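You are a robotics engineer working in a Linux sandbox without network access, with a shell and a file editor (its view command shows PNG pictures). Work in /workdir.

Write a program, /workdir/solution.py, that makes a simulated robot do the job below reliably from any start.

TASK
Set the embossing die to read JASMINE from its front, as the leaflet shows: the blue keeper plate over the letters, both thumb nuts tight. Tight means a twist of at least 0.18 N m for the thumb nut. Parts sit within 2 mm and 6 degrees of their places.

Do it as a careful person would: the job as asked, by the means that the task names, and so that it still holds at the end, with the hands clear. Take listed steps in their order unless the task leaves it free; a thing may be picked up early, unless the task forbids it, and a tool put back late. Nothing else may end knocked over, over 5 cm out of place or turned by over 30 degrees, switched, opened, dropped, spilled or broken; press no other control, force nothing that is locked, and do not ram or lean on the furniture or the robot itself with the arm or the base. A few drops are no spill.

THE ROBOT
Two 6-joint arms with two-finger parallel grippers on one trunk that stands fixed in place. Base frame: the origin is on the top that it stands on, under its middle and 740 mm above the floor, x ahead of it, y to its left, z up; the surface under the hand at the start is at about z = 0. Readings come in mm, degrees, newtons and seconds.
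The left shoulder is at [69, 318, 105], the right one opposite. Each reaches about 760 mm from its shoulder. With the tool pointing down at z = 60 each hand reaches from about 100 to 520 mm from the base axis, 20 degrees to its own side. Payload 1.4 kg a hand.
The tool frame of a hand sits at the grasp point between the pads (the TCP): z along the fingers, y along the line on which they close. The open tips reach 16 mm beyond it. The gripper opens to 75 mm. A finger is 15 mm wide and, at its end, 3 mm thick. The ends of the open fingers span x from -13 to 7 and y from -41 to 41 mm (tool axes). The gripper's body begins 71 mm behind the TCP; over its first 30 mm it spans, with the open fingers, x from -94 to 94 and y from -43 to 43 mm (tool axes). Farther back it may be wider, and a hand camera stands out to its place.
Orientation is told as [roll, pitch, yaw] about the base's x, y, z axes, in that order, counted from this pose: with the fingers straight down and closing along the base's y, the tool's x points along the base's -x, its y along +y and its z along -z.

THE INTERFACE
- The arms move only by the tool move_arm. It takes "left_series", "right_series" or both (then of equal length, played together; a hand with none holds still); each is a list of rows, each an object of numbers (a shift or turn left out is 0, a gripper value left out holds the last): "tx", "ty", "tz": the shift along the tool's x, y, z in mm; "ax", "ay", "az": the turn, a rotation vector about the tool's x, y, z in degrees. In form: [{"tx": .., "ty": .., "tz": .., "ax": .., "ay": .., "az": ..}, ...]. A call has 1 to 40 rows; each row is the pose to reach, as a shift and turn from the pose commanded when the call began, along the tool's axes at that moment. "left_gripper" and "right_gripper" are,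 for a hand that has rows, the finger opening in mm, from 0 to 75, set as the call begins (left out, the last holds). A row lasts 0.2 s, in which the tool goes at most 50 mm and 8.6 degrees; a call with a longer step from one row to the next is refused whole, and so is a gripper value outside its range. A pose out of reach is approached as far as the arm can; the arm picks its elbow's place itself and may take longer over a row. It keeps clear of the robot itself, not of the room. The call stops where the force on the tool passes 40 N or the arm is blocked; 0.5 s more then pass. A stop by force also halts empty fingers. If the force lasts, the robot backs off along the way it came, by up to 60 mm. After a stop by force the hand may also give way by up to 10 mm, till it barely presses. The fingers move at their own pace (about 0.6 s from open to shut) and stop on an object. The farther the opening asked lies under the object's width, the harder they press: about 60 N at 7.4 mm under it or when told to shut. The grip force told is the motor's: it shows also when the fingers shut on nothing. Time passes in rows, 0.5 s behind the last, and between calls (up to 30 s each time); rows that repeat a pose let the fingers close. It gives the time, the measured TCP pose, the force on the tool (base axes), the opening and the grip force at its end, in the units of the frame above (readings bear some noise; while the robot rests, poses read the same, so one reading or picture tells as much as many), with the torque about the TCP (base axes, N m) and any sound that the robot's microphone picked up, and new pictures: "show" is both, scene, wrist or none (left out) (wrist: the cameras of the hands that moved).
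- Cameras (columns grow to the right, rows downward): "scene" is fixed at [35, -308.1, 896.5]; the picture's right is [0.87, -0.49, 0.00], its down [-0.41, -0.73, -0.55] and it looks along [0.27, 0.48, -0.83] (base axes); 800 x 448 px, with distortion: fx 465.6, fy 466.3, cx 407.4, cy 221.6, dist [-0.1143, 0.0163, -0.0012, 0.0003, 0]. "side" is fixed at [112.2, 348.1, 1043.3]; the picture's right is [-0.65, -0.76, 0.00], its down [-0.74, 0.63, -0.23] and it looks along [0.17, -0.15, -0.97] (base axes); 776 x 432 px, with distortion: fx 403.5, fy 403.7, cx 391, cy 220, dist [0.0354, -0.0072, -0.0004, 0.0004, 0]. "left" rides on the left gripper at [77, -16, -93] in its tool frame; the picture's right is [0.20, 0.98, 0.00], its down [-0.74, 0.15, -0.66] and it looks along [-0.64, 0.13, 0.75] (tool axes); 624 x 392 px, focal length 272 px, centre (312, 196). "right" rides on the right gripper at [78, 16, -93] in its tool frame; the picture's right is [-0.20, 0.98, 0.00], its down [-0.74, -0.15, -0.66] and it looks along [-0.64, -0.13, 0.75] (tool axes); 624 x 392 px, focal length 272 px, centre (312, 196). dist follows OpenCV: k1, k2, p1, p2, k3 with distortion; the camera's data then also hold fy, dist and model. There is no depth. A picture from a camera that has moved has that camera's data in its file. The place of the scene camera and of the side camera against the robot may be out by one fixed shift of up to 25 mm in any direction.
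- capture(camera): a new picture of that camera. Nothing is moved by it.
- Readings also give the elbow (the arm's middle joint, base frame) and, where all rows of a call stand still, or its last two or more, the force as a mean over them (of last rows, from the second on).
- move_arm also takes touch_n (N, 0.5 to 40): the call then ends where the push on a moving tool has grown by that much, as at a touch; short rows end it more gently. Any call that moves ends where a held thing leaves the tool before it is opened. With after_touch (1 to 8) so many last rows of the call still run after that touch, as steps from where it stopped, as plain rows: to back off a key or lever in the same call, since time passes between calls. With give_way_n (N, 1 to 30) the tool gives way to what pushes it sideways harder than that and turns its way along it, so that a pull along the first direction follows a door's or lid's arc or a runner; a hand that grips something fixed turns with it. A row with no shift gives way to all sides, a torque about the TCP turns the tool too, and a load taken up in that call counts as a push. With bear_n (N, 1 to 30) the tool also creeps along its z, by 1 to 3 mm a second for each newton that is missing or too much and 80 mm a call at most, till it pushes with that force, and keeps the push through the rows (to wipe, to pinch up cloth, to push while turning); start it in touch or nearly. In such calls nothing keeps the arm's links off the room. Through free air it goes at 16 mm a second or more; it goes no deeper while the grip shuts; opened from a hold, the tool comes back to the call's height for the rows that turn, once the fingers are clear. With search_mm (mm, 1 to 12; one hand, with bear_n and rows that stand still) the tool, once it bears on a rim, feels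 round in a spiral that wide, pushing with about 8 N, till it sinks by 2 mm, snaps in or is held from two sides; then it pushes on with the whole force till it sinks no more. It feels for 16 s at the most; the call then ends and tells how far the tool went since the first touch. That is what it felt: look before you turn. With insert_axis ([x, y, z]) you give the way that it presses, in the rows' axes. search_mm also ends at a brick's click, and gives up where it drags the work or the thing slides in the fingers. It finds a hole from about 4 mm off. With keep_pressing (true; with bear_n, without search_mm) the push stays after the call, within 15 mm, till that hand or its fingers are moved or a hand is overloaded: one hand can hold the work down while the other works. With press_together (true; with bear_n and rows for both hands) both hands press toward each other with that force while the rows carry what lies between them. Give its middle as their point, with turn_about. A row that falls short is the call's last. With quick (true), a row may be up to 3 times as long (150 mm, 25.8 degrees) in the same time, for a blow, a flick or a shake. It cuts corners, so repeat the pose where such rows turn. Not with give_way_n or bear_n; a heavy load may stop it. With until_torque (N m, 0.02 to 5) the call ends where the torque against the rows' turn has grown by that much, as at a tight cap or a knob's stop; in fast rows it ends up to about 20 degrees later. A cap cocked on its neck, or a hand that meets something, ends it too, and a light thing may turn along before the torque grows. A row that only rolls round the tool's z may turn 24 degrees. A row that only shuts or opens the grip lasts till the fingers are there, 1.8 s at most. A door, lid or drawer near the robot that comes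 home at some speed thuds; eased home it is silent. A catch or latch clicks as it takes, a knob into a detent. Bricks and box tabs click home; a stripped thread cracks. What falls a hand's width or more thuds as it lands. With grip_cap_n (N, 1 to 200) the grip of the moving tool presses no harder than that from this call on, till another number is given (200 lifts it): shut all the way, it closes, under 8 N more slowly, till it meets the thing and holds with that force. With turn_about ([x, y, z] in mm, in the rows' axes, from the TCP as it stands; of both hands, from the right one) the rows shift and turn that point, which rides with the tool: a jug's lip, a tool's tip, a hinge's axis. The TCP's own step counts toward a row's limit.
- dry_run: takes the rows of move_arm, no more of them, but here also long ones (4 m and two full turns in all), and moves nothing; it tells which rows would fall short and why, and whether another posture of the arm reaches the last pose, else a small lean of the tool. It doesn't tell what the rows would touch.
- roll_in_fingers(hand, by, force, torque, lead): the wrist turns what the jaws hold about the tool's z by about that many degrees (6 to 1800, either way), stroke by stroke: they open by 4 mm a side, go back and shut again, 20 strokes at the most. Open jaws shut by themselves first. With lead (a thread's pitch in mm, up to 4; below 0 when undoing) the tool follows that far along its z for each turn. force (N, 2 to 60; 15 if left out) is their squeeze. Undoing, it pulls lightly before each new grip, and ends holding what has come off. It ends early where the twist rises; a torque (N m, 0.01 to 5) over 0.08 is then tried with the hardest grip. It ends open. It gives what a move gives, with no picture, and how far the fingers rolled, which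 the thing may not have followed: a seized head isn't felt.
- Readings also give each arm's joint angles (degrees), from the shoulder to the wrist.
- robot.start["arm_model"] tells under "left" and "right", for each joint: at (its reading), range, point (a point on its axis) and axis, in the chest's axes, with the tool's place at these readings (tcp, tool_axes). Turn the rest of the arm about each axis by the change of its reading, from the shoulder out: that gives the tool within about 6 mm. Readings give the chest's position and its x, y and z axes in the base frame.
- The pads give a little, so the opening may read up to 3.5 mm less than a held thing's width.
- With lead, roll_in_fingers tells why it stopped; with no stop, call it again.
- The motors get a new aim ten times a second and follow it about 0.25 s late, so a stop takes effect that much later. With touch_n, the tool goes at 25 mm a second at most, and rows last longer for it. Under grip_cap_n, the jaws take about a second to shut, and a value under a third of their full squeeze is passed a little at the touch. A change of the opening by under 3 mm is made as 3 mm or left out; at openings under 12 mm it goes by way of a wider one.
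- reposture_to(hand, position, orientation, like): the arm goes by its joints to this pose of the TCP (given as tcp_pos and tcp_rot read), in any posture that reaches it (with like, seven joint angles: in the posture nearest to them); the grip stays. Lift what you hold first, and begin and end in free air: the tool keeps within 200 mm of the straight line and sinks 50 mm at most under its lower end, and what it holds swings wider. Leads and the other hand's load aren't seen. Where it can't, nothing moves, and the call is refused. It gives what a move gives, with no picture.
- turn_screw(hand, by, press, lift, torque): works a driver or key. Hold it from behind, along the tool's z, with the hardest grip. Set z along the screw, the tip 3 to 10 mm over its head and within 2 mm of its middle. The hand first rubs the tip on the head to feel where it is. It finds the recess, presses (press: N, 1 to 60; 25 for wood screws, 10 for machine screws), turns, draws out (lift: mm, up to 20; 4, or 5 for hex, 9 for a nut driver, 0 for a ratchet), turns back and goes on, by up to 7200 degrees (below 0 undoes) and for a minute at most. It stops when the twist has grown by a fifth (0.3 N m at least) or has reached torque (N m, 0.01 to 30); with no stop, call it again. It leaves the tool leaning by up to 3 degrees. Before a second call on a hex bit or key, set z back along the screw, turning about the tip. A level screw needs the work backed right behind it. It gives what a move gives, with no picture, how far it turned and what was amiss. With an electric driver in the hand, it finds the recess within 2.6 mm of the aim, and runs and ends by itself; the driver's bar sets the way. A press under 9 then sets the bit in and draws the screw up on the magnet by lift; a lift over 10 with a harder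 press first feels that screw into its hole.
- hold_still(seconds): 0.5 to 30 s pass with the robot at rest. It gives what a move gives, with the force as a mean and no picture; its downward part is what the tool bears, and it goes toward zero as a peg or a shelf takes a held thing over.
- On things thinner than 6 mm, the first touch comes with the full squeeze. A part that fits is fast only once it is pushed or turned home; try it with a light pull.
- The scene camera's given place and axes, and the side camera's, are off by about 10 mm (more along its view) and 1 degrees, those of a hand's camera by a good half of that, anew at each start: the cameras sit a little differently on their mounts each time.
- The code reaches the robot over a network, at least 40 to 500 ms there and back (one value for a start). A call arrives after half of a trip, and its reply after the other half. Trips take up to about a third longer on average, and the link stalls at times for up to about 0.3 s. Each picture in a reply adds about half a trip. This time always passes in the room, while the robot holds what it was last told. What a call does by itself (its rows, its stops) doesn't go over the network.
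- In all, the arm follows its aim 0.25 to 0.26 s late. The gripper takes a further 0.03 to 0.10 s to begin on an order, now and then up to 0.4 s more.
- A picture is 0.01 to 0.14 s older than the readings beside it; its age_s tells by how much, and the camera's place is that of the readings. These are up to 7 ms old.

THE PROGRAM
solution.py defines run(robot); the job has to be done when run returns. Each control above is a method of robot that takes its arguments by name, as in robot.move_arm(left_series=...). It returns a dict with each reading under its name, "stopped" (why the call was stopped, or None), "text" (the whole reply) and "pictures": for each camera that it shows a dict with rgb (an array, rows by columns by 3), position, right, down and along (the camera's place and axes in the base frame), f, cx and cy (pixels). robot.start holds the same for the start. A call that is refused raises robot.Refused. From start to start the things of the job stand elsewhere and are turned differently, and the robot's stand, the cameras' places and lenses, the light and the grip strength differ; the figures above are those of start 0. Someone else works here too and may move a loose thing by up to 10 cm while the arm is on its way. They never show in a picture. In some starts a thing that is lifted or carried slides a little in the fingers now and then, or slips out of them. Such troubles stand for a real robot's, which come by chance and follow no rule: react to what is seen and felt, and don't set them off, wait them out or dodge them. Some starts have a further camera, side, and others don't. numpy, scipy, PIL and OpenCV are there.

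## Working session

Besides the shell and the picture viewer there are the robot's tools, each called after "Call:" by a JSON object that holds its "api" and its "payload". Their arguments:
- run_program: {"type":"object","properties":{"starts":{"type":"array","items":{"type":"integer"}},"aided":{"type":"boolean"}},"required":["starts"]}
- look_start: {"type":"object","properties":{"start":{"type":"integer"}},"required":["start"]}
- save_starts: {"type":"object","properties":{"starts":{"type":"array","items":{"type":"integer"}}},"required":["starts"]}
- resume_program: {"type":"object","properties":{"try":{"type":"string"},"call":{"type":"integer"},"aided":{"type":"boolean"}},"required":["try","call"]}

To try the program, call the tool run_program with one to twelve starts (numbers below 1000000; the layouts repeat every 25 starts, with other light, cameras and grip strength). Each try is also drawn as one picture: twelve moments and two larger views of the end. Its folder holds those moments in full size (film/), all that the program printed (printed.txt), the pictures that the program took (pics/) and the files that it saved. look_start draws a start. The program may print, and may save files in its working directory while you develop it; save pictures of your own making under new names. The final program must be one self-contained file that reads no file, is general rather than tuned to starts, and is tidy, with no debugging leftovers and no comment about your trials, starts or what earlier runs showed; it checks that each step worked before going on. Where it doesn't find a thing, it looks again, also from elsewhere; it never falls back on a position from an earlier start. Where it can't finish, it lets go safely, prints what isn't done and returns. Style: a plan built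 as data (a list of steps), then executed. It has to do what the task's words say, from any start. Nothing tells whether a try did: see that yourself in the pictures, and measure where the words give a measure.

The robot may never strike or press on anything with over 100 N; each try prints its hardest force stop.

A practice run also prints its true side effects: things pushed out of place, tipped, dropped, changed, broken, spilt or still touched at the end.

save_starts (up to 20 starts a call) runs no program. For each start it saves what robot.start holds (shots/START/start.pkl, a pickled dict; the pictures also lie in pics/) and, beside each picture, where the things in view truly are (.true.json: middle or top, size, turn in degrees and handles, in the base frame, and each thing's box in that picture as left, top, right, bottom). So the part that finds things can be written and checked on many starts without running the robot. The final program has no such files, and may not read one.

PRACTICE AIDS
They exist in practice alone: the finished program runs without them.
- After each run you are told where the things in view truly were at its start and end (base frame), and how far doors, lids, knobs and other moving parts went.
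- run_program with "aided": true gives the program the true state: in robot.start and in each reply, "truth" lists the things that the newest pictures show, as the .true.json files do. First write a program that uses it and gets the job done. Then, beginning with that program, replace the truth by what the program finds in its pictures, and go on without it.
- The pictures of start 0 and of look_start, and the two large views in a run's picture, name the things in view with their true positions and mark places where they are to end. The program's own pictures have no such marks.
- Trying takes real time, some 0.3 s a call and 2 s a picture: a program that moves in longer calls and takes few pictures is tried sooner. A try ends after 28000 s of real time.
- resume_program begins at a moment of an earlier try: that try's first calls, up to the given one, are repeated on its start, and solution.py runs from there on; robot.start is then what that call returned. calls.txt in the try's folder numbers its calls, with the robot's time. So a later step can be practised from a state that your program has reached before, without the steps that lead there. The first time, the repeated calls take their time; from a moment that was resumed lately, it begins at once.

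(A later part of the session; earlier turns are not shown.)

View /workdir/dev/m.png

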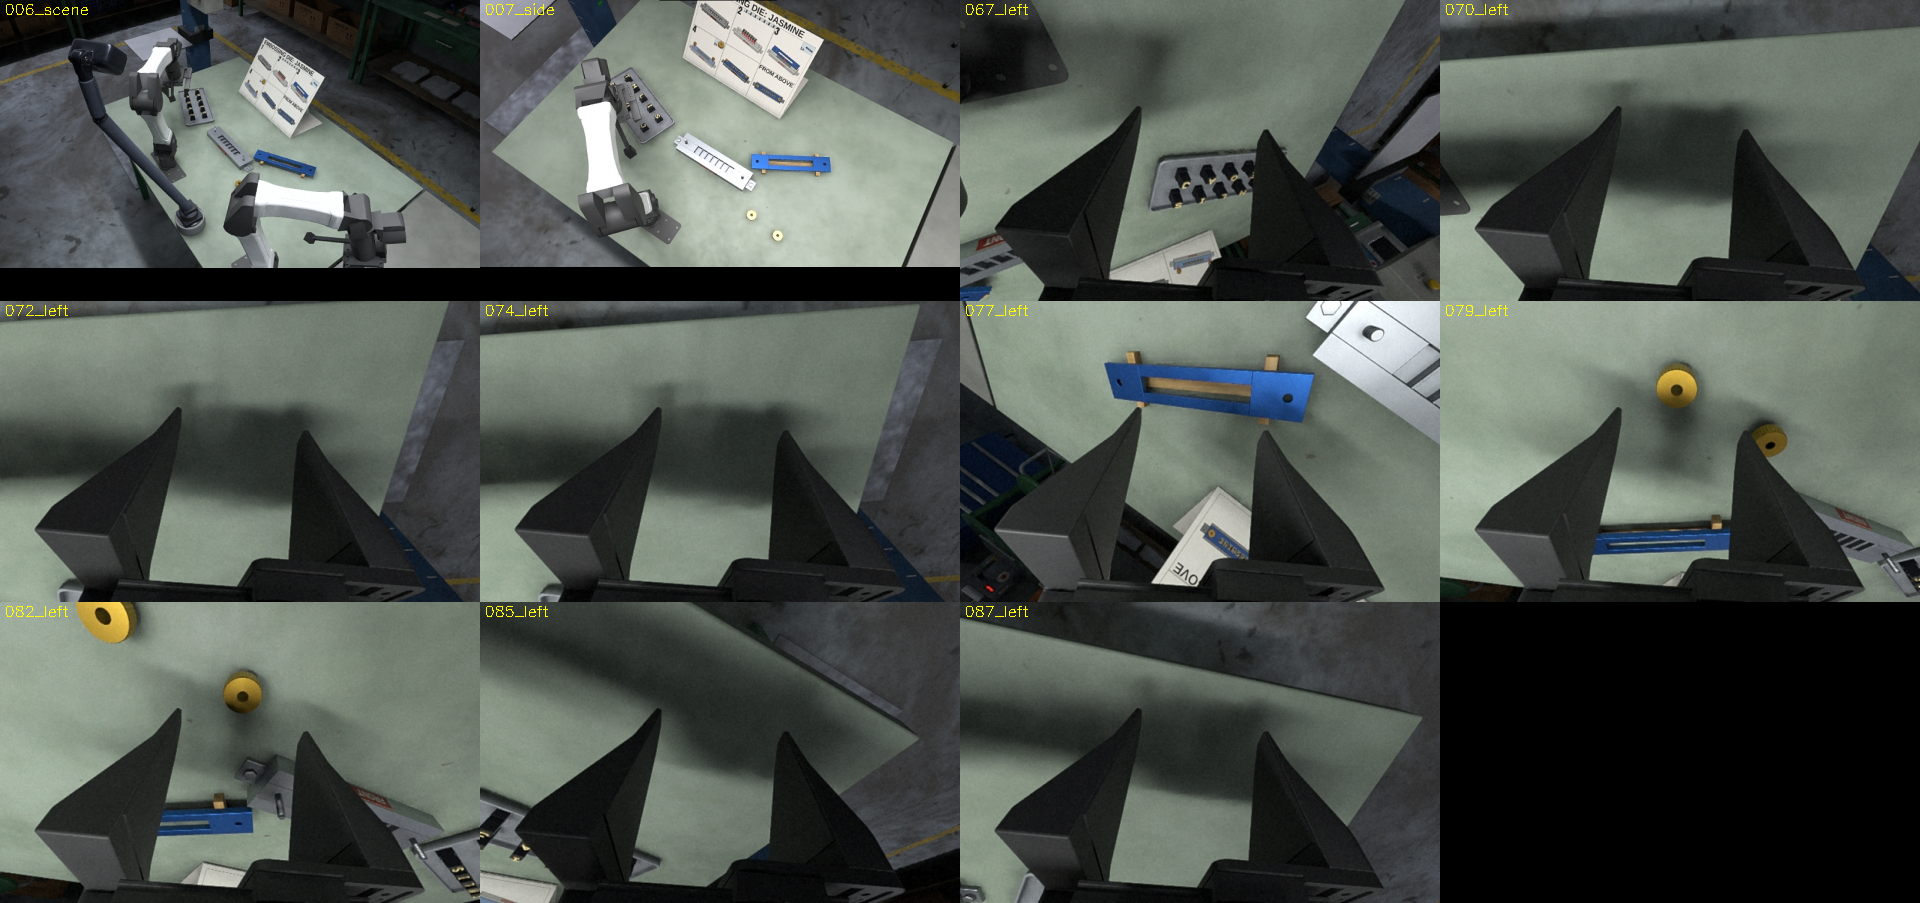

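```bash
cd /workdir; ls; ls src dev; wc -l src/*.py solution.py; cat build.sh
```

```text
__pycache__
build.sh
dev
pics
runs
shots
solution.py
src
start0
dev:
__pycache__
blk.pkl
c1.png
c2.png
crop.py
d0.py
d1.py
dbg.py
dies.pkl
dies2.pkl
dims.py
e1.py
e2.py
e3.py
e4.py
e5.py
e6.py
e7.py
ed.py
ends.py
f_left.png
f_right.png
fing.pkl
fing.py
fing2.py
h.py
harness.py
k0.py
kin.py
lay.py
layouts.pkl
lib.py
m.png
m2.png
mont.py
ov.py
ov0.png
ov1.png
ov2.png
src_before_detour
src_before_fallen
src_before_keepout
src_before_outline
src_before_steep
src_before_swing
src_v1
src_v2
src_v3
src_v4
sumry.py
t1.py
t10.py
t11.py
t12.py
t13.py
t14.py
t15.py
t16.py
t17.py
t18.py
t19.py
t2.py
t20.py
t21.py
t22.py
t23.py
t24.py
t25.py
t26.py
t27.py
t28.py
t29.py
t3.out
t3.py
t30.py
t31.py
t32.py
t33.py
t34.py
t35.py
t36.py
t37.py
t38.py
t39.py
t4.py
t40.py
t41.py
t42.py
t43.py
t44.py
t45.py
t46.py
t47.py
t48.py
t49.py
t5.py
t50.py
t51.py
t52.py
t53.py
t54.py
t55.py
t56.py
t57.py
t5b.py
t6.py
t60.py
t61.py
t62.py
t63.py
t64.py
t65.py
t66.py
t67.py
t68.py
t69.py
t7.py
t70.py
t71.py
t72.py
t73.py
t74.py
t75.py
t8.py
t80.py
t81.py
t82.py
t83.py
t84.py
t85.py
t86.py
t87.py
t88.py
t9.py
v0.py
x1.py
x10.py
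x11.py
x12.py
x2.py
x20.py
x3.py
x4.py
x5.py
x6.py
x7.py
x8.py
x9.py

src:
00_head.py
10_geo.py
20_arm.py
30_view.py
32_edges.py
34_shapes.py
35_patterns.py
36_fingers.py
40_room.py
50_hand.py
60_grasp.py
65_fallen.py
70_bench.py
80_job.py
90_plan.py
     7 src/00_head.py
    94 src/10_geo.py
    44 src/20_arm.py
   125 src/30_view.py
   144 src/32_edges.py
   160 src/34_shapes.py
    36 src/35_patterns.py
    51 src/36_fingers.py
   135 src/40_room.py
   368 src/50_hand.py
   110 src/60_grasp.py
    96 src/65_fallen.py
   433 src/70_bench.py
   515 src/80_job.py
   160 src/90_plan.py
  2478 solution.py
  4956 total
#!/bin/sh
# build.sh final -> self-contained solution.py ; build.sh dev "CFG args" -> harness
cd /workdir
if [ "$1" = final ]; then cat src/*.py > solution.py; else
printf "import sys;sys.path.insert(0,'/workdir/dev')\nfrom harness import run,CFG\nCFG.update(%s)\n" "${2:-views=True}" > solution.py; fi
```

```bash
cd /workdir; cat src/70_bench.py
```

```text
# ---------------------------------------------------------------- finding out what lies where

WORD, SYMMETRIC = "JASMINE", "SINO"
REACHED = (np.array([330.0, 100.0]), (560, 620))  # the middle and the half size of the area that is searched
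ALL_YAWS = {"die": np.arange(0, 180, 4), "tray": np.arange(0, 180, 4), "plate": np.arange(0, 180, 4), "nut": [0],
            "block": [0, 45, 90, 135]}


def levelled(where, level):
    return flat(*where[:2, 3], level, yaw_of(where))


def pointing(where, direction):
    """The pose or its half turn: the one whose x axis points more along the direction."""
    return where @ flat(0, 0, 0, 180 * (np.sum(where[:3, 0] * direction) < 0))


def best_fit(view, shape, guesses, spread, reaches, hidden, noise):
    """The best fit from several level guesses, leaving out those that end up leaning."""
    fits = [fit([view], shape, guess, spread, reaches, hidden, noise) for guess in guesses]
    return max(fits, key=lambda found: (lean_of(found.pose) < 2 + 2.5 * spread[3], found.merit()))


def filled_die_shape(parts):
    """The shape of the die with these blocks, and perhaps the plate, on their seats."""
    blocks = [part for part in parts if part.kind == "block"]

    def shape(eye, view):
        samples = die_shape(eye, view)
        if len(parts) > len(blocks):
            samples = np.vstack([samples[~behind_boxes(samples[:, :3], eye, PLATE_BOXES, 0.7)], plate_shape(eye, view)])
        for block in blocks:
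            samples = samples[~Thing("block", block.seat).hides(samples[:, :3], eye)]
        letters = [placed(letter_edges(block.letter, eye - block.seat[:3, 3]), shifted(block.seat, UP))
                   for block in blocks]
        return np.vstack([samples, *letters])
    return shape


class Bench:
    """The things on the bench and the arms that look for them."""

    def __init__(self, robot):
        self.robot, self.things = robot, [Thing("stand", pose())]
        self.hands = left, right = [Hand(robot, side, self.things) for side in SIDES]
        left.other, right.other = right, left
        self.calibration = Calibration(self.hands)
        self.views = {name: self.without_arms(View(picture))
                      for name, picture in robot.start["pictures"].items() if name not in SIDES}
        self.glimpses, self.faces = [], {}

    def all(self, kind):
        return [thing for thing in self.things if thing.kind == kind]

    def block(self, letter):
        return next((block for block in self.all("block") if block.letter == letter), None)

    @property
    def die(self):
        return self.all("die")[0]

    # -------- the fixed cameras

    def without_arms(self, view):
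        for hand in self.hands:
            centres, radii = hand.balls(hand.joints)
            centres = apply(inverse(view.camera), centres[0])
            for pixel, size in zip(view.pixels(centres), view.focal[0] * (radii + 8) / np.maximum(centres[:, 2], 100)):
                cv2.circle(view.clear, (int(pixel[0]), int(pixel[1])), int(size), 0, -1)
        return view

    def refresh_views(self):
        for hand in self.hands:
            hand.park()
        for name, view in self.views.items():
            self.views[name] = self.without_arms(View(self.robot.capture(camera=name)["pictures"][name], view.camera))

    def inland(self, points):
        """How far points lie inside the outline of the green top. What no fixed camera shows is not outside it."""
        def shown(material, places):
            return np.max([view.looks(material, places) for view in self.views.values()], 0) > 0.6

        places = grid(range(-300, 1100, 10), range(-700, 1000, 10), 0).reshape(140, -1, 3)
        bare = cv2.morphologyEx(np.uint8(shown("table", places)), cv2.MORPH_OPEN, np.ones((3, 3)))
        areas = cv2.connectedComponents(bare)[1]
        sizes = np.bincount(areas.ravel(), bare.ravel())
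        sides = ConvexHull(places[sizes[areas] > sizes.max() / 25][:, :2]).equations
        inside = -(points[:, :2] @ sides[:, :2].T + sides[:, 2]).max(1)
        return np.where(shown("clear", points), inside, np.maximum(inside, 0))

    def may_lie(self, view, where):
        """Whether what a view shows at a pose is on the bench, and neither beyond its edge nor on the leaflet."""
        point = where[None, :3, 3] + 12 * UP
        return self.inland(point)[0] > -25 and not any(
            leaflet.hides(point, view.camera[:3, 3])[0] for leaflet in self.all("leaflet"))

    def candidates(self, kind, count=1):
        """The likeliest places [(score, pose, camera)] of a kind of thing, up to count from each camera."""
        centre, span = np.r_[REACHED[0], LEVELS[kind][0]], REACHED[1]
        step, found = 2.5 if kind in ("nut", "block") else 5, []
        for name, view in self.views.items():
            places = search([view], PATTERNS[kind], centre, span, step, ALL_YAWS[kind], count + 12)
            found += [(score, where, name) for score, where in places
                      if kind not in STANCES or self.may_lie(view, where)][:count]
        return sorted(found, key=lambda candidate: -candidate[0])

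    def find_leaflet(self, margin):
        """The leaflet stands facing the die."""
        views = list(self.views.values())
        found = [search(views, PATTERNS["leaflet"], np.r_[REACHED[0], 0], REACHED[1], 8, yaw + np.arange(0, 30, 3))[0]
                 for yaw in range(0, 360, 30)]
        sights = [apply(inverse(where), self.die.pose[:3, 3]) for _, where in found]
        found = [candidate for candidate, (x, y, _) in zip(found, sights) if -y > 0.6 * abs(x) + 100]
        self.things[:] = [thing for thing in self.things if thing.kind != "leaflet"]
        if found:
            self.things.append(Thing("leaflet", max(found, key=lambda candidate: candidate[0])[1], margin))

    def survey(self):
        """A first, rough place for everything."""
        del self.things[1:]
        for kind in ("die", "tray", "plate"):
            found = self.candidates(kind)
            self.things.append(Thing(kind, found[0][1], 50))
            self.glimpses += [(self.things[-1], where, name) for _, where, name in found]
        self.find_leaflet(60)

    def correct_cameras(self):
        """Set the fixed cameras right by the things that a hand's camera has found since."""
        ends = np.array([(-110, 0, 0), (110, 0, 0)])
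        for name, view in self.views.items():
            pairs = [(apply(seen, ends * np.sign(seen[:3, 0] @ thing.pose[:3, 0])), apply(thing.pose, ends))
                     for thing, seen, camera in self.glimpses if camera == name and not thing.margin]
            pairs = [pair for pair in pairs if np.linalg.norm(pair[0] - pair[1], axis=1).max() < 90]
            if pairs:
                seen, true = np.concatenate(pairs, 1)
                pixels, told = view.project(seen), view.camera

                def misses(step):
                    return np.r_[(view.pixels(apply(inverse(moved(told, step)), true)) - pixels).ravel() / 2,
                                 step / (20, 20, 20, 1, 1, 1)]
                view.camera = moved(told, least_squares(misses, np.zeros(6), loss="soft_l1").x)
        self.glimpses = []

    # -------- the hands' cameras

    def hider(self, *seen):
        """A test for points that lie behind loose things other than those to be seen."""
        things = [thing for thing in self.things if thing.kind in WIDTHS and thing not in seen and not thing.margin]
        return lambda points, eye: np.any([np.zeros(len(points), bool)]
                                          + [thing.hides(points, eye) for thing in things], 0)

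    def level_of(self, kind, where):
        if kind in STANCES:
            return 4.0 * (self.all("tray")[0].distance(np.r_[where[:2, 3], 2]) <= 0)
        return min(LEVELS[kind], key=lambda z: abs(z - where[2, 3]))

    def learn(self, hand, thing, found):
        """Take a sighting in; gives the thing's pose as this hand has to reckon with it here."""
        seen = inverse(hand.tool) @ found.pose
        level = self.level_of(thing.kind, found.pose)
        self.calibration.add(hand, found, level, thing.kind == "die")
        thing.pose, thing.margin = levelled(hand.tool @ seen, level), 0
        if thing.kind == "plate" and level:
            self.things[:] = [other for other in self.things if other.kind != "rest"]
            self.things.append(Thing("rest", levelled(thing.pose, 0)))
        if thing.kind == "die":
            thing.pose = flat(*self.calibration.die[:2], DIE_TOP, self.calibration.die[2])
            for part in self.things:
                part.pose = part.pose if part.seat is None else thing.pose @ part.seat
        return hand.tool @ seen

    def see_die(self, hand, view):
        """The die's pose as this view shows it; the expected one if the view tells nothing."""
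        parts = [part for part in self.things if part.seat is not None and part.kind != "nut"]
        spread = hand.doubt * np.array([2, 2, 1.2, 0.4, 0.4, 0.4])
        starts = [((0, 0, 0), (10, 7, 5, 3.5, 2.5, 2))] + [(start, (4, 3, 2, 2)) for start in
                                                           ((0, 0, 0), (2, 0, 0), (-2, 0, 0), (0, 2, 0), (0, -2, 0))]
        shape, hidden = filled_die_shape(parts), self.hider(*parts)
        found = max((fit([view], shape, self.die.pose, spread, reaches, hidden, 1.0, start)
                     for start, reaches in starts), key=Fit.merit)
        return self.learn(hand, self.die, found) if found.share > 0.5 and found.count > 60 else self.die.pose

    def spot(self, hand, view, thing, near, span, turn=None):
        """The thing's pose if it shows within span of a place and within turn of its yaw, else None."""
        if thing.fallen:
            return self.spot_fallen(hand, view, thing, near, span)
        kind, doubt = thing.kind, hand.doubt
        pattern = PATTERNS[thing.letter or kind]
        yaws = ALL_YAWS[kind] if kind != "block" else np.arange(0, 360, 8)
        if turn is not None and kind != "nut":
            yaws = yaw_of(thing.pose) + np.arange(-turn, turn + 1, 3)
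        step = {"block": 0.7, "nut": 1.5}.get(kind, 2.5)
        others = [other.pose[:2, 3] for other in self.all(kind) if other is not thing and not other.margin]
        places = [(score, where) for level in LEVELS[kind] for score, where in search(
            [view], pattern, np.r_[near[:2], level], span, step, yaws, 1 if span < 30 else 3, 25)
            if score > (0.16 if kind == "tray" else 0.25) and all(norm(other - where[:2, 3]) > 14 for other in others)]
        if kind == "tray":
            if not places:
                return None
            thing.pose, thing.margin = places[0][1], 0
            return thing.pose
        if kind == "block":
            places = [place for place in places if self.reads_as(view, place[1], thing.letter)]
        if kind == "nut":
            places = [place for place in places if self.may_lie(view, place[1])]
        guesses = [levelled(where, self.level_of(kind, where)) for _, where in places]
        if kind != "block" or thing.letter in SYMMETRIC:
            guesses = [pointing(where, thing.pose[:3, 0]) for where in guesses]
        if doubt > 2:
            guesses = [shifted(guess, z * UP) for guess in guesses for z in (-12, 0, 12)]
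        if kind == "die" and not thing.margin:
            leans = (0, -3, 3, -6, 6) if doubt > 2 else (0,)
            guesses += list(view.camera @ pose(axes=rot(grid(leans, leans, 0))) @ inverse(view.camera) @ thing.pose)
        if not guesses:
            return None
        spread, noise = np.array([15, 15, 3 * doubt, doubt, doubt, 0.1 if kind == "nut" else 4]), 0.5
        if kind == "plate":
            spread, noise = 0.45 * spread, 1.5
        reaches = (6, 5, 3.5, 2.5, 2) if kind == "block" else (14, 10, 8, 7, 5, 3.5, 2.5, 2)
        found = best_fit(view, thing.shape(), guesses, spread, reaches, self.hider(thing), noise)
        if kind in ("die", "plate"):
            guesses = [found.pose @ pose((x, 0, 0)) for x in (-40, -20, -10, 0, 10, 20, 40)]
            found = best_fit(view, thing.shape(), guesses, spread, reaches[2:], self.hider(thing), noise)
        if found.share < 0.55 or found.count < (25 if kind in ("block", "nut") else 150):
            return None
        return self.learn(hand, thing, found)

    def spot_fallen(self, hand, view, thing, near, span):
        """The same for a part that may have fallen; it no longer counts as such if it stands as it should."""
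        others = [other for other in self.things if other is not thing and not other.margin]
        for found in fit_fallen(view, thing, others, near, span, self.hider(thing)):
            if not self.may_lie(view, found.pose):
                continue
            level, lean = (0, 2.5) if thing.kind == "plate" else (self.level_of(thing.kind, found.pose), 9)
            if lean_of(found.pose) > lean or abs(found.pose[2, 3] - level) > 5:
                thing.pose, thing.margin, thing.fallen = nearest_twin(thing, found.pose), 0, True
                return thing.pose
            was_fallen, thing.fallen = thing.fallen, False
            where = self.spot(hand, view, thing, found.pose[:3, 3], 10)
            if where is not None:
                return where
            thing.fallen = was_fallen
        return None

    def see_again(self, hand, thing, where):
        """The pose of a thing that was just seen, now from close by; None if it is gone."""
        view, spread = hand.look(), np.array([1.2, 1.2, 1.2, 0.6, 0.6, 0.1 if thing.kind == "nut" else 1])
        starts = grid([0], (0, -2.5, 2.5), 0) if thing.kind == "plate" else np.outer((0, -4, 4, -8, 8), UP)
        if thing.fallen:
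            spread = np.array([3, 3, 2, 2, 2, 2])
            starts = grid(*[(0, -3.5, 3.5, -7, 7)] * 2, 0) @ where[:3, :3]
        found = max((fit([view], thing.shape(), where, spread, (8, 6, 5, 3.5, 2.5, 2)[2 * thing.fallen:],
                         self.hider(thing), 1.0, start) for start in starts), key=Fit.merit)
        return found.pose if found.share > 0.33 and norm(gap(where, found.pose)[:3]) < 11 else None

    @staticmethod
    def letter_scores(view, where, turns=(0, 180)):
        """For each letter: how well it shows at a place, and its best pose there."""
        yaws = np.add.outer(yaw_of(where) + np.array(turns), (-3, 0, 3)).ravel()
        return {letter: search([view], PATTERNS[letter], where[:3, 3], 4, 0.6, yaws)[0] for letter in STROKES}

    def reads_as(self, view, where, letter, turns=(0, 90, 180, 270)):
        """Seen aslant, the walls of a raised letter fatten it, so a fatter one may score a little higher."""
        scores = {name: score for name, (score, _) in self.letter_scores(view, where, turns).items()}
        aslant = 1 - ramp(steepness(view.camera[:3, 3], apply(where, LETTER_TOP * UP)), 0.42, 0.6)
        return scores[letter] > max(0.25, max(scores.values()) - 0.08 * (1 + aslant))

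    def scan_tray(self, tray):
        """The letter scores of each block in the tray, from the view that shows it best."""
        unseen, readings = apply(tray.pose, patch(108, 36, 33, step=12)), []
        for end in (0, -1, 0, -1, 0):
            wanted = unseen[np.linalg.norm(unseen - unseen[end], axis=1) < 140]
            hand, view = self.look_at(wanted.mean(0), (150, 190, 240), wanted)
            if hand is None:
                continue
            eye = view.camera[:3, 3]
            for score, where in search([view], PATTERNS["block"], tray.pose[:3, 3] + 4 * UP, 160, 1.5,
                                       [yaw_of(tray.pose)], 16, 24):
                if score > 0.3 and self.level_of("block", where):
                    scores = self.letter_scores(view, where)
                    score, where = max(scores.values(), key=lambda found: found[0])
                    head = apply(where, LETTER_TOP * UP)
                    readings.append((score + 0.4 * steepness(eye, head) * view.shows(head[None], 8)[0], head, scores))
            plain = view.shows(unseen, 8) & (steepness(eye, unseen) > 0.55)
            unseen = unseen[~plain | (np.linalg.norm(unseen - eye, axis=1) > 270)]
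            if len(unseen) < 3:
                break
        readings.sort(key=lambda reading: -reading[0])
        return [scores for k, (_, head, scores) in enumerate(readings)
                if all(norm(head - better) > 26 for _, better, _ in readings[:k])]

    def read_tray(self):
        """Find the blocks in the tray, and tell which is which."""
        tray = self.all("tray")[0]
        self.seek(tray)
        try:
            tray.margin = 25  # keeps the fingers above the blocks while their places are unknown
            slots = self.scan_tray(tray)
        finally:
            tray.margin = 0
        gone = [block.letter for block in self.all("block") if block.seat is not None or block.pose[2, 3] < 1]
        letters = [letter for letter in STROKES if letter not in gone]
        scores = np.array([[slot[letter][0] for letter in letters] for slot in slots]).reshape(-1, len(letters))
        found = {letters[j]: slots[i][letters[j]][1] for i, j in zip(*linear_sum_assignment(-scores ** 3))
                 if scores[i, j] > 0.25}
        upright = sum(where[:3, 0] for letter, where in found.items() if letter not in SYMMETRIC)
        for letter in letters:
            if letter in found or letter in WORD:
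                if self.block(letter) is None:
                    self.things.append(Thing("block", shifted(tray.pose, 4 * UP), letter=letter))
                block = self.block(letter)
                block.pose, block.margin = found.get(letter, block.pose), 0 if letter in found else 1
                if letter in SYMMETRIC:
                    block.pose = pointing(block.pose, upright)

    def look_at(self, point, distances, wanted=()):
        """Bring the best placed hand's camera before a point, with many of the wanted points in view;
        gives the hand and its view."""
        options = []
        for hand in self.hands:
            tools, costs = vantages(hand, point, distances, 0.3, (0, -90, 90) if hand.doubt < 2 else (0,))
            if len(tools) and not hand.load:
                if len(wanted):
                    steep = steepness((tools @ hand.mount)[:, None, :3, 3], wanted)
                    costs -= 4 * (hand.sees(tools, wanted) * ramp(steep, -0.2, 0.65)).mean(1)
                options += zip(costs + 0.3 * hand.parked + hand.doubt / 3, itertools.repeat(hand), tools)
        for _, hand, tool in sorted(options, key=lambda option: option[0])[:30:6]:
            with contextlib.suppress(Unreachable):
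                return hand, hand.look_from(tool)
        return None, None

    def leads(self, thing, places, unseen):
        """Where to look for a thing: where it was, round there, where the fixed cameras suggest, then ever farther."""
        last = thing.pose[:3, 3].copy()
        yield last
        for turn in range(22):
            if turn == 2 * thing.fallen and thing.kind != "block":
                self.refresh_views()
                known = [other.pose[:2, 3] for other in self.all(thing.kind) if other is not thing and not other.margin]
                yield from [where[:3, 3] for _, where, _ in self.candidates(thing.kind, 3 + len(known))
                            if all(norm(place - where[:2, 3]) > 25 for place in known)][:4]
            if turn == 2 and thing.kind == "block" and not thing.fallen:
                self.find_again(thing)
                yield thing.pose[:3, 3]
            nearest = np.argmin(np.linalg.norm(places - last, axis=1) + 1e4 * ~unseen)
            unseen[nearest] = False
            yield places[nearest]

    def seek(self, thing):
        distances = {"block": (150, 190, 240), "nut": (150, 200, 260, 320, 400)}.get(thing.kind, (250, 300, 350, 420))
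        places = grid(range(-120, 820, 25), range(-480, 760, 25), 12)
        unseen = (self.all("stand")[0].distance(places) > 0) & (self.inland(places) > -25)
        for turn, lead in enumerate(self.leads(thing, places, unseen)):
            near = unseen & (np.linalg.norm(places - lead, axis=1) < 95)
            wanted = places[near] if turn or thing.fallen else apply(thing.pose, corners_of(SOLIDS[thing.kind]))
            hand, view = self.look_at(np.r_[lead[:2], 25], distances, wanted)
            if hand is None:
                unseen &= ~near
                continue
            if self.spot(hand, view, thing, lead, 150) is not None:
                return hand
            may_have_toppled = thing.kind in STANCES and not thing.fallen
            if may_have_toppled and self.spot_fallen(hand, view, thing, lead, 150) is not None:
                return hand
            hidden = ~view.shows(places, 12) | self.die.hides(places, view.camera[:3, 3])
            unseen &= hidden | (np.abs(places - lead).max(1) > 140)
        raise Trouble(f"the {thing} is nowhere to be seen")

    def find_again(self, thing):
        """A thing is not where it was; a block may have gone along with its tray."""
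        thing.margin = 1
        if thing.kind == "block" and thing.pose[2, 3] > 1 and not thing.fallen:
            self.read_tray()

    def calibrate(self, hand):
        """Look at the die from postures far apart, which tells the arm's errors."""
        been = []
        for k in range(9):
            spots = [(0, (250, 300, 350))] if len(been) < 2 else [(x, (180, 220, 260)) for x in (-40, 40)]
            tools = np.concatenate([vantages(hand, apply(self.die.pose, (x, 0, 0)), away, 0.45)[0]
                                    for x, away in spots])
            if len(been) == 6 or not len(tools):
                break
            shares = hand.sees(tools, apply(self.die.pose, patch(135, 30, 0, step=15))).mean(1)
            tools = tools[shares >= min(0.88, shares.max() - 0.1)]
            changes = (hand.aim(tools)[:, None] - np.reshape(been, (-1, 6))) * (1, 1, 1, 1, 1, 0.5)
            order = np.argsort(-np.linalg.norm(changes, axis=2).min(1, initial=1e3), kind="stable")
            try:
                view = hand.look_from(tools[order[5 * (k - len(been)) % len(order)]])
            except Unreachable:
                continue
            where = self.spot(hand, view, self.die, self.die.pose[:3, 3], 28 if len(been) > 2 else 70, 9)
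            if where is not None:
                been.append(hand.joints)
                self.note_faces(view, inverse(hand.tool @ hand.mount) @ where)
                hand.doubt = (3, 3, 2, 1.5, 1, 1)[len(been) - 1]

    def note_faces(self, view, die):
        """Note how red the middle of each long face of the die looks; die is its pose in the camera's axes."""
        eye = inverse(die)[:3, 3]
        for side in (-1, 1):
            if side * eye[1] - DIE_HALF[1] > 0.2 * norm(eye):
                label = np.array([(x, side * DIE_HALF[1], z) for x in range(-20, 21, 2) for z in range(-17, -6, 2)])
                pixels = view.pixels(apply(die, label))
                if view.sample(view.clear, pixels).mean() > 0.6:
                    self.faces[side] = max(self.faces.get(side, 0), view.sample(view.map("red"), pixels).mean())

    def find_front(self):
        """The front is the long face with the red label."""
        for side in (-1, 1):
            if side not in self.faces and max(self.faces.values(), default=0) < 0.1:
                hand, view = self.look_at(apply(self.die.pose, (0, side * 90, 20)), (160, 210))
                if hand:
                    self.note_faces(view, inverse(view.camera) @ self.die.pose)
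        if not self.faces:
            raise Trouble("the front of the die cannot be seen")
        return max((-1, 1), key=lambda side: self.faces.get(side, 0.1))

    def free_spots(self, thing):
        """Level poses on the bare bench top where a thing can be set down, and how much room it has there."""
        places = grid(range(-60, 720, 30), range(-400, 660, 30), 0)
        spots = flat(places[:, :1], places[:, 1:2], 0, np.arange(0, 360, 30) + 0 * places[:, :1]).reshape(-1, 4, 4)
        balls = thing.balls()
        centres = apply(spots, balls[:, :3]) + 60 * UP
        others = [Thing(other.kind, shifted(other.pose, 60 * UP), other.margin)
                  for other in self.things if other is not thing]
        around = apply(spots, np.vstack([balls[::3, :3] * (1, 1, 0) + step for step in grid((-22, 22), (-22, 22), 0)]))
        bare = np.max([view.looks("table", around) for view in self.views.values()], 0)
        room = np.minimum(clearance(centres, balls[:, 3], others), self.inland(spots[:, :3, 3]) - 30)
        room *= bare.mean(1) > 0.7
        return spots[room > 24], room[room > 24]
```

```bash
cd /workdir; cat src/40_room.py src/90_plan.py; ls runs | tail -3; ls runs/070* ; cat runs/070*121*/printed.txt 2>/dev/null | head -40
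```

```text
# ---------------------------------------------------------------- the things on the bench, and room to move

SOLIDS = {
    "die": [(-126, 126, -32, 32, -DIE_TOP, 0), (-150, 150, -16, 16, -DIE_TOP, -12)]
           + [(x - 4, x + 4, -4, 4, 0, STUD_HEIGHT) for x in STUDS],
    "tray": [(-140, 140, -68, 68, 0, 4)] + [(-140, 140, y - 3, y + 3, 0, 14) for y in (-65, 65)]
            + [(x - 3, x + 3, -68, 68, 0, 14) for x in (-137, 137)],
    "block": [(-8, 8, -12, 12, 0, 8.3), (-8, 8, -9, 9, 7, 29)],
    "rest": [(-91, 91, -7, 7, 0, 14)] + [(x - 6, x + 6, -36, 36, 0, 14) for x in (-85, 85)],
    "plate": PLATE_BOXES,
    "nut": [(-13.5, 13.5, -13.5, 13.5, 0, NUT_TOP)],
    "leaflet": [(-210, 210, 0.49 * z - 64, 127 - 0.2 * z, z, z + 19) for z in range(0, 266, 19)],
    "stand": [(-44, 44, -44, 44, 0, 110), (-192, -140, -26, 26, 548, 900)]
             + [(-0.35 * z - 14, 53 - 0.35 * z, -26, 26, z, z + 40) for z in range(110, 550, 40)]
             + [(24, 96, y - 102, y + 102, 0, 14) for y in (-300, 300)],
}
# Balls (x, y, z, radius) that cover a finger, y counted outward from its pad, and the rest of the hand.
FINGER_BALLS = np.array([(x, y, z, r) for xs, y, z, r in (
    ((4.5, -3), 1.5, 14.3, 2), ((4, -4, -11), 2.3, 6, 3), ((3, -8, -19), 3, -4, 4), ((2, -13, -27), 4, -15, 5.5),
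    ((0, -19, -37), 7, -28, 8), ((-3, -26, -48), 10, -43, 11), ((-5, -30, -56, -80), 11, -60, 14)) for x in xs])
HAND_BALLS = np.array([(x, y, -82, 13) for x in (-77, -53, -29, -5) for y in (-35, 35)]
                      + [(x, y, -98, 27) for x in (-66, -20) for y in (-16, 16)]
                      + [(-44, 0, -130, 42), (-44, 0, -170, 45), (25, 0, -108, 20), (52, 0, -106, 20)]
                      + [(84, y, -95, 11.5) for y in (-20, 0, 20)] + [(72, y, -108, 19) for y in (-15, 15)], float)
LINK_BALLS = [(1, (0, 0, z), 52) for z in (66, 132, 198)] + [(2, (0, 0, 0), 58)] \
    + [(2, (x, 0, 60), 50) for x in (45, 95, 145, 195, 245)] + [(3, (60, 0, 0), 52)]

ARM_FEET = np.array([(60, y, z) for y in (-300, 300) for z in (40, 105)])


class Thing:
    """Something on the bench. Its margin tells how far off its pose may be."""

    def __init__(self, kind, where, margin=0.0, letter=None):
        self.kind, self.pose, self.margin, self.letter = kind, where, margin, letter
        self.seat = None  # its place on the die, once it is there
        self.fallen = False  # it may lie any way up, and on top of other things
        self.misses = []  # the hands, and their poses, that have failed to take it

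    def __str__(self):
        return f"letter {self.letter or 'block'}" if self.kind == "block" else self.kind

    @property
    def toppled(self):
        return self.fallen and self.kind in STANCES

    @property
    def middle(self):
        return apply(self.pose, MIDDLES[self.kind] * UP)

    def balls(self):
        """Balls that cover the thing while it is carried."""
        if self.kind == "plate":
            return np.array([(x, y, 4, 6) for x in np.linspace(-119, 119, 13) for y in (-19, 19)])
        return np.array([(0, 0, 9, 13.0), (0, 0, 19 if self.kind == "block" else 9, 12)])

    def distance(self, points):
        boxes = np.array(SOLIDS[self.kind], float).reshape(-1, 3, 2)
        outside = np.abs(apply(inverse(self.pose), points)[..., None, :] - boxes.mean(2)) - np.ptp(boxes, axis=2) / 2
        distances = np.linalg.norm(np.maximum(outside, 0), axis=-1) + np.minimum(outside.max(-1), 0)
        return distances.min(-1) - self.margin

    def shape(self, held=False):
        if self.kind == "block":
            return block_shape(None if self.fallen else self.letter, ANY if held else LIGHT)
        return {"die": die_shape, "plate": plate_shape, "nut": nut_shape}[self.kind]

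    def hides(self, points, eye):
        local = inverse(self.pose)
        return behind_boxes(apply(local, points), apply(local, eye), SOLIDS[self.kind], 0.5)


def corners_of(boxes):
    return np.array([corner for box in boxes for corner in itertools.product(*np.reshape(box, (3, 2)))])


def apart(thing, other):
    return norm(thing.pose[:2, 3] - other.pose[:2, 3])


def arm_balls(links, tools, opening, extra=()):
    """Centres and radii of balls that cover an arm; extra balls ride with its tool."""
    finger = FINGER_BALLS + (0, opening / 2, 0, 0)
    hand = np.vstack([finger, finger * (1, -1, 1, 1), HAND_BALLS, *extra])
    centres = [apply(tools, hand[:, :3])] + [apply(links[k], at)[:, None] for k, at, _ in LINK_BALLS]
    return np.concatenate(centres, 1), np.r_[hand[:, 3], [radius for _, _, radius in LINK_BALLS]]


def clearance(centres, radii, things, others=None, wary=0.0, enough=60.0):
    """For each set of balls: how far it keeps from the bench top, other balls and the things, swollen by wary."""
    free = np.minimum(centres[..., 2] - radii, enough)
    for thing in things:
        extent = norm(np.abs(np.reshape(SOLIDS[thing.kind], (-1, 3, 2))).max((0, 2))) + thing.margin + enough
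        near = np.linalg.norm(centres - thing.pose[:3, 3], axis=-1) - radii < extent
        if near.any():
            free[near] = np.minimum(free[near], thing.distance(centres[near]) - radii[np.nonzero(near)[1]] - wary)
    for centre, radius in zip(*others) if others else ():
        free = np.minimum(free, np.linalg.norm(centres - centre, axis=-1) - radii - radius)
    return free.min(1)


def own_clearance(centres, radii):
    """For each set of balls: how far the hand keeps from its own upper arm and from the feet of both arms."""
    count = len(radii) - len(LINK_BALLS)
    hand, radii, upper_arm = centres[:, :count, None], radii[:count], centres[:, None, count:count + 3]
    return (np.minimum(np.linalg.norm(hand - upper_arm, axis=-1).min(2) - 68,
                       np.linalg.norm(hand - ARM_FEET, axis=-1).min(2) - 76) - radii).min(1)


def between(a, b, step):
    return np.linspace(a, b, int(np.abs(b - a).max() / step) + 2)


def shortest_way(nodes, passable, patience):
    """A short chain of passable joint-space legs from the first node to the last, or None."""
    lengths = np.linalg.norm((nodes[:, None] - nodes) * (1, 1, 0.8, 0.5, 0.4, 0.25), axis=-1)
    costs = lengths + lengths ** 2 / 60 + 4
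    is_free = functools.lru_cache(None)(lambda a, b: passable(nodes[a], nodes[b]))
    for _ in range(patience):
        total, before = dijkstra(costs, indices=0, return_predecessors=True)
        if not np.isfinite(total[-1]):
            return None
        chain = [len(nodes) - 1]
        while chain[0]:
            chain.insert(0, before[chain[0]])
        blocked = next((leg for leg in zip(chain, chain[1:]) if not is_free(*leg)), None)
        if blocked is None:
            way = [0]
            while way[-1] != chain[-1]:
                way.append(next(node for node in chain[::-1] if is_free(way[-1], node)))
            return nodes[way]
        costs[blocked] = costs[blocked[::-1]] = np.inf
    return None


# ---------------------------------------------------------------- the steps

def find_die(bench):
    bench.survey()
    bench.refresh_views()
    bench.survey()
    first = bench.seek(bench.die)
    for hand in (first, first.other):
        bench.calibrate(hand)
    if bench.find_front() > 0:
        bench.calibration.turn_die()
        bench.die.pose = bench.die.pose @ flat(0, 0, 0, 180)


def find_parts(bench):
    bench.read_tray()
    bench.correct_cameras()
    bench.find_leaflet(20 if len(bench.views) > 1 else 30)
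    plate = bench.all("plate")[0]
    bench.seek(plate)
    plate.pose = pointing(plate.pose, bench.die.pose[:3, 0])
    while len(bench.all("nut")) < len(STUDS):
        known = [nut.pose[:2, 3] for nut in bench.all("nut")]
        where = next(where for _, where, _ in bench.candidates("nut", 3)
                     if all(norm(where[:2, 3] - place) > 22 for place in known))
        bench.things.append(Thing("nut", where, 15))
        bench.seek(bench.things[-1])


def next_fetch(bench):
    """Of the plate and the nuts that lie too far for a proper grasp: the easiest one to bring nearer, and how.
    If none can be had, a nut that may be in the way."""
    def moves(parts, avoided=()):
        for part in parts:
            with contextlib.suppress(Trouble):
                yield part, stopover_move(bench, part, seats_of(bench, part), avoided=avoided)

    loose = [part for part in bench.all("nut") + bench.all("plate") if part.seat is None]
    for part in loose:
        if part.margin:
            bench.seek(part)
    far = [part for part in loose if direct_move(bench, part, seats_of(bench, part)).cost >= DETOUR[part.kind]]
    beside = [nut for nut in loose if nut.kind == "nut" and any(0 < apart(nut, part) < 200 for part in far)]
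    options = list(moves(far)) or list(moves(beside, far))
    return min(options, key=lambda option: option[1].cost, default=(None, None))


def fetch_far_parts(bench):
    for _ in range(8):
        part, move = next_fetch(bench)
        if part is None:
            return
        if take(bench, part, move):
            set_down(move.hand, move)


def read_word(bench):
    """For each pocket: how well the right letter shows in it the right way up, and how well anything else."""
    right, other = np.zeros(len(WORD)), np.zeros(len(WORD))
    for x in (0, -45, 45):
        hand, view = bench.look_at(apply(bench.die.pose, (x, 0, 20)), (150, 190, 240))
        if hand is None:
            continue
        die = bench.see_die(hand, view)
        for k, letter in enumerate(WORD):
            seat = die @ pocket_seat(k)
            scores = {(name, turn * (name not in SYMMETRIC)): score for turn in (0, 180)
                      for name, (score, _) in bench.letter_scores(view, seat, (turn,)).items()}
            score = scores.pop((letter, 0))
            if score > right[k]:
                right[k], other[k] = score, max(scores.values())
        if (right > np.maximum(other, 0.25)).all():
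            break
    return right, other


def check_word(bench):
    for letter, right, other in zip(WORD, *read_word(bench)):
        block = bench.block(letter)
        if max(right, other) < 0.12:
            block.seat, block.margin = None, 1
            bring(bench, block)
        elif other > right + 0.2:
            raise Trouble(f"the die does not read {WORD} at the {letter}")


def lay_plate(bench):
    bring(bench, bench.all("plate")[0])


def fasten_nut(bench, stud):
    nut = next((nut for nut in bench.all("nut") if nut.seat is not None and nut.seat[0, 3] == stud), None)
    if nut is None:
        nut = min((nut for nut in bench.all("nut") if nut.seat is None),
                  key=lambda nut: (not nut.fallen, direct_move(bench, nut, seats_of(bench, nut)).cost))
        bring(bench, nut)
    screw_down(bench, nut)


def clear_hands(bench):
    recover(bench)
    for hand in bench.hands:
        hand.park()


SURVEY = [("find the die and its front", find_die), ("find the letters, the plate and the nuts", find_parts)]


def assembly(bench):
    return ([("fetch the far parts", fetch_far_parts)]
            + [(f"set the {block}", bring, block) for block in letter_order(bench)]
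            + [("check the word", check_word), ("lay the keeper plate", lay_plate)]
            + [(f"fasten nut {n + 1}", fasten_nut, stud) for n, stud in enumerate(STUDS)])


def recover(bench):
    """After a trouble: get the hands empty and clear of the work."""
    for hand in bench.hands:
        if hand.load:
            hand.grip(0, may_stop=True)
        thing, lost = hand.load, hand.load and hand.width < 5
        if lost:
            let_go(hand, levelled(hand.tool @ hand.hold, 0), 40)
            thing.margin, thing.fallen = 1, True
        if hand.tool[2, 3] < 85:
            hand.rise(90 - hand.tool[2, 3], 6, may_stop=True)
        if lost:
            check_if_seated(bench, thing)
        elif thing:
            move = Move(0, hand, inverse(hand.hold), hand.source, False)
            with contextlib.suppress(Trouble):
                move = stopover_move(bench, thing, seats_of(bench, thing))
            set_down(hand, move)
    for thing in bench.things:
        thing.margin = max(thing.margin, thing.fallen)


def perform(bench, step):
    name, action, *arguments = step
    for attempt in range(6):
        try:
            if attempt:
                recover(bench)
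            action(bench, *arguments)
            print(f"done: {name}")
            return True
        except (Trouble, ValueError, bench.robot.Refused) as trouble:
            print(f"trouble with '{name}': {trouble}")
    return False


def run(robot):
    bench = Bench(robot)
    plan = list(SURVEY)
    while plan and perform(bench, plan[0]):
        if plan.pop(0) == SURVEY[-1]:
            plan += assembly(bench)
    perform(bench, ("clear the hands", clear_hands))
    if plan:
        print("NOT DONE: " + "; ".join(step[0] for step in plan))
070_start134
070_start135
070_start141
runs/070_start121:
calls.txt
film
film.png
pics
printed.txt
solution.py

runs/070_start130:
calls.txt
film
film.png
pics
printed.txt
solution.py

runs/070_start131:
calls.txt
film
film.png
pics
printed.txt
solution.py

runs/070_start134:
calls.txt
film
film.png
pics
printed.txt
solution.py

runs/070_start135:
calls.txt
film
film.png
pics
printed.txt
solution.py

runs/070_start141:
calls.txt
film
film.png
pics
printed.txt
solution.py
done: find the die and its front
done: find the letters, the plate and the nuts
done: fetch the far parts
trouble with 'set the letter J': the left arm falls short
trouble with 'set the letter J': the letter J is nowhere to be seen
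trouble with 'set the letter J': the letter J is out of reach
trouble with 'set the letter J': the letter J is out of reach
trouble with 'set the letter J': the letter J is out of reach
trouble with 'set the letter J': the right arm falls short
done: clear the hands
NOT DONE: set the letter J; set the letter A; set the letter S; set the letter M; set the letter I; set the letter N; set the letter E; check the word; lay the keeper plate; fasten nut 1; fasten nut 2
```

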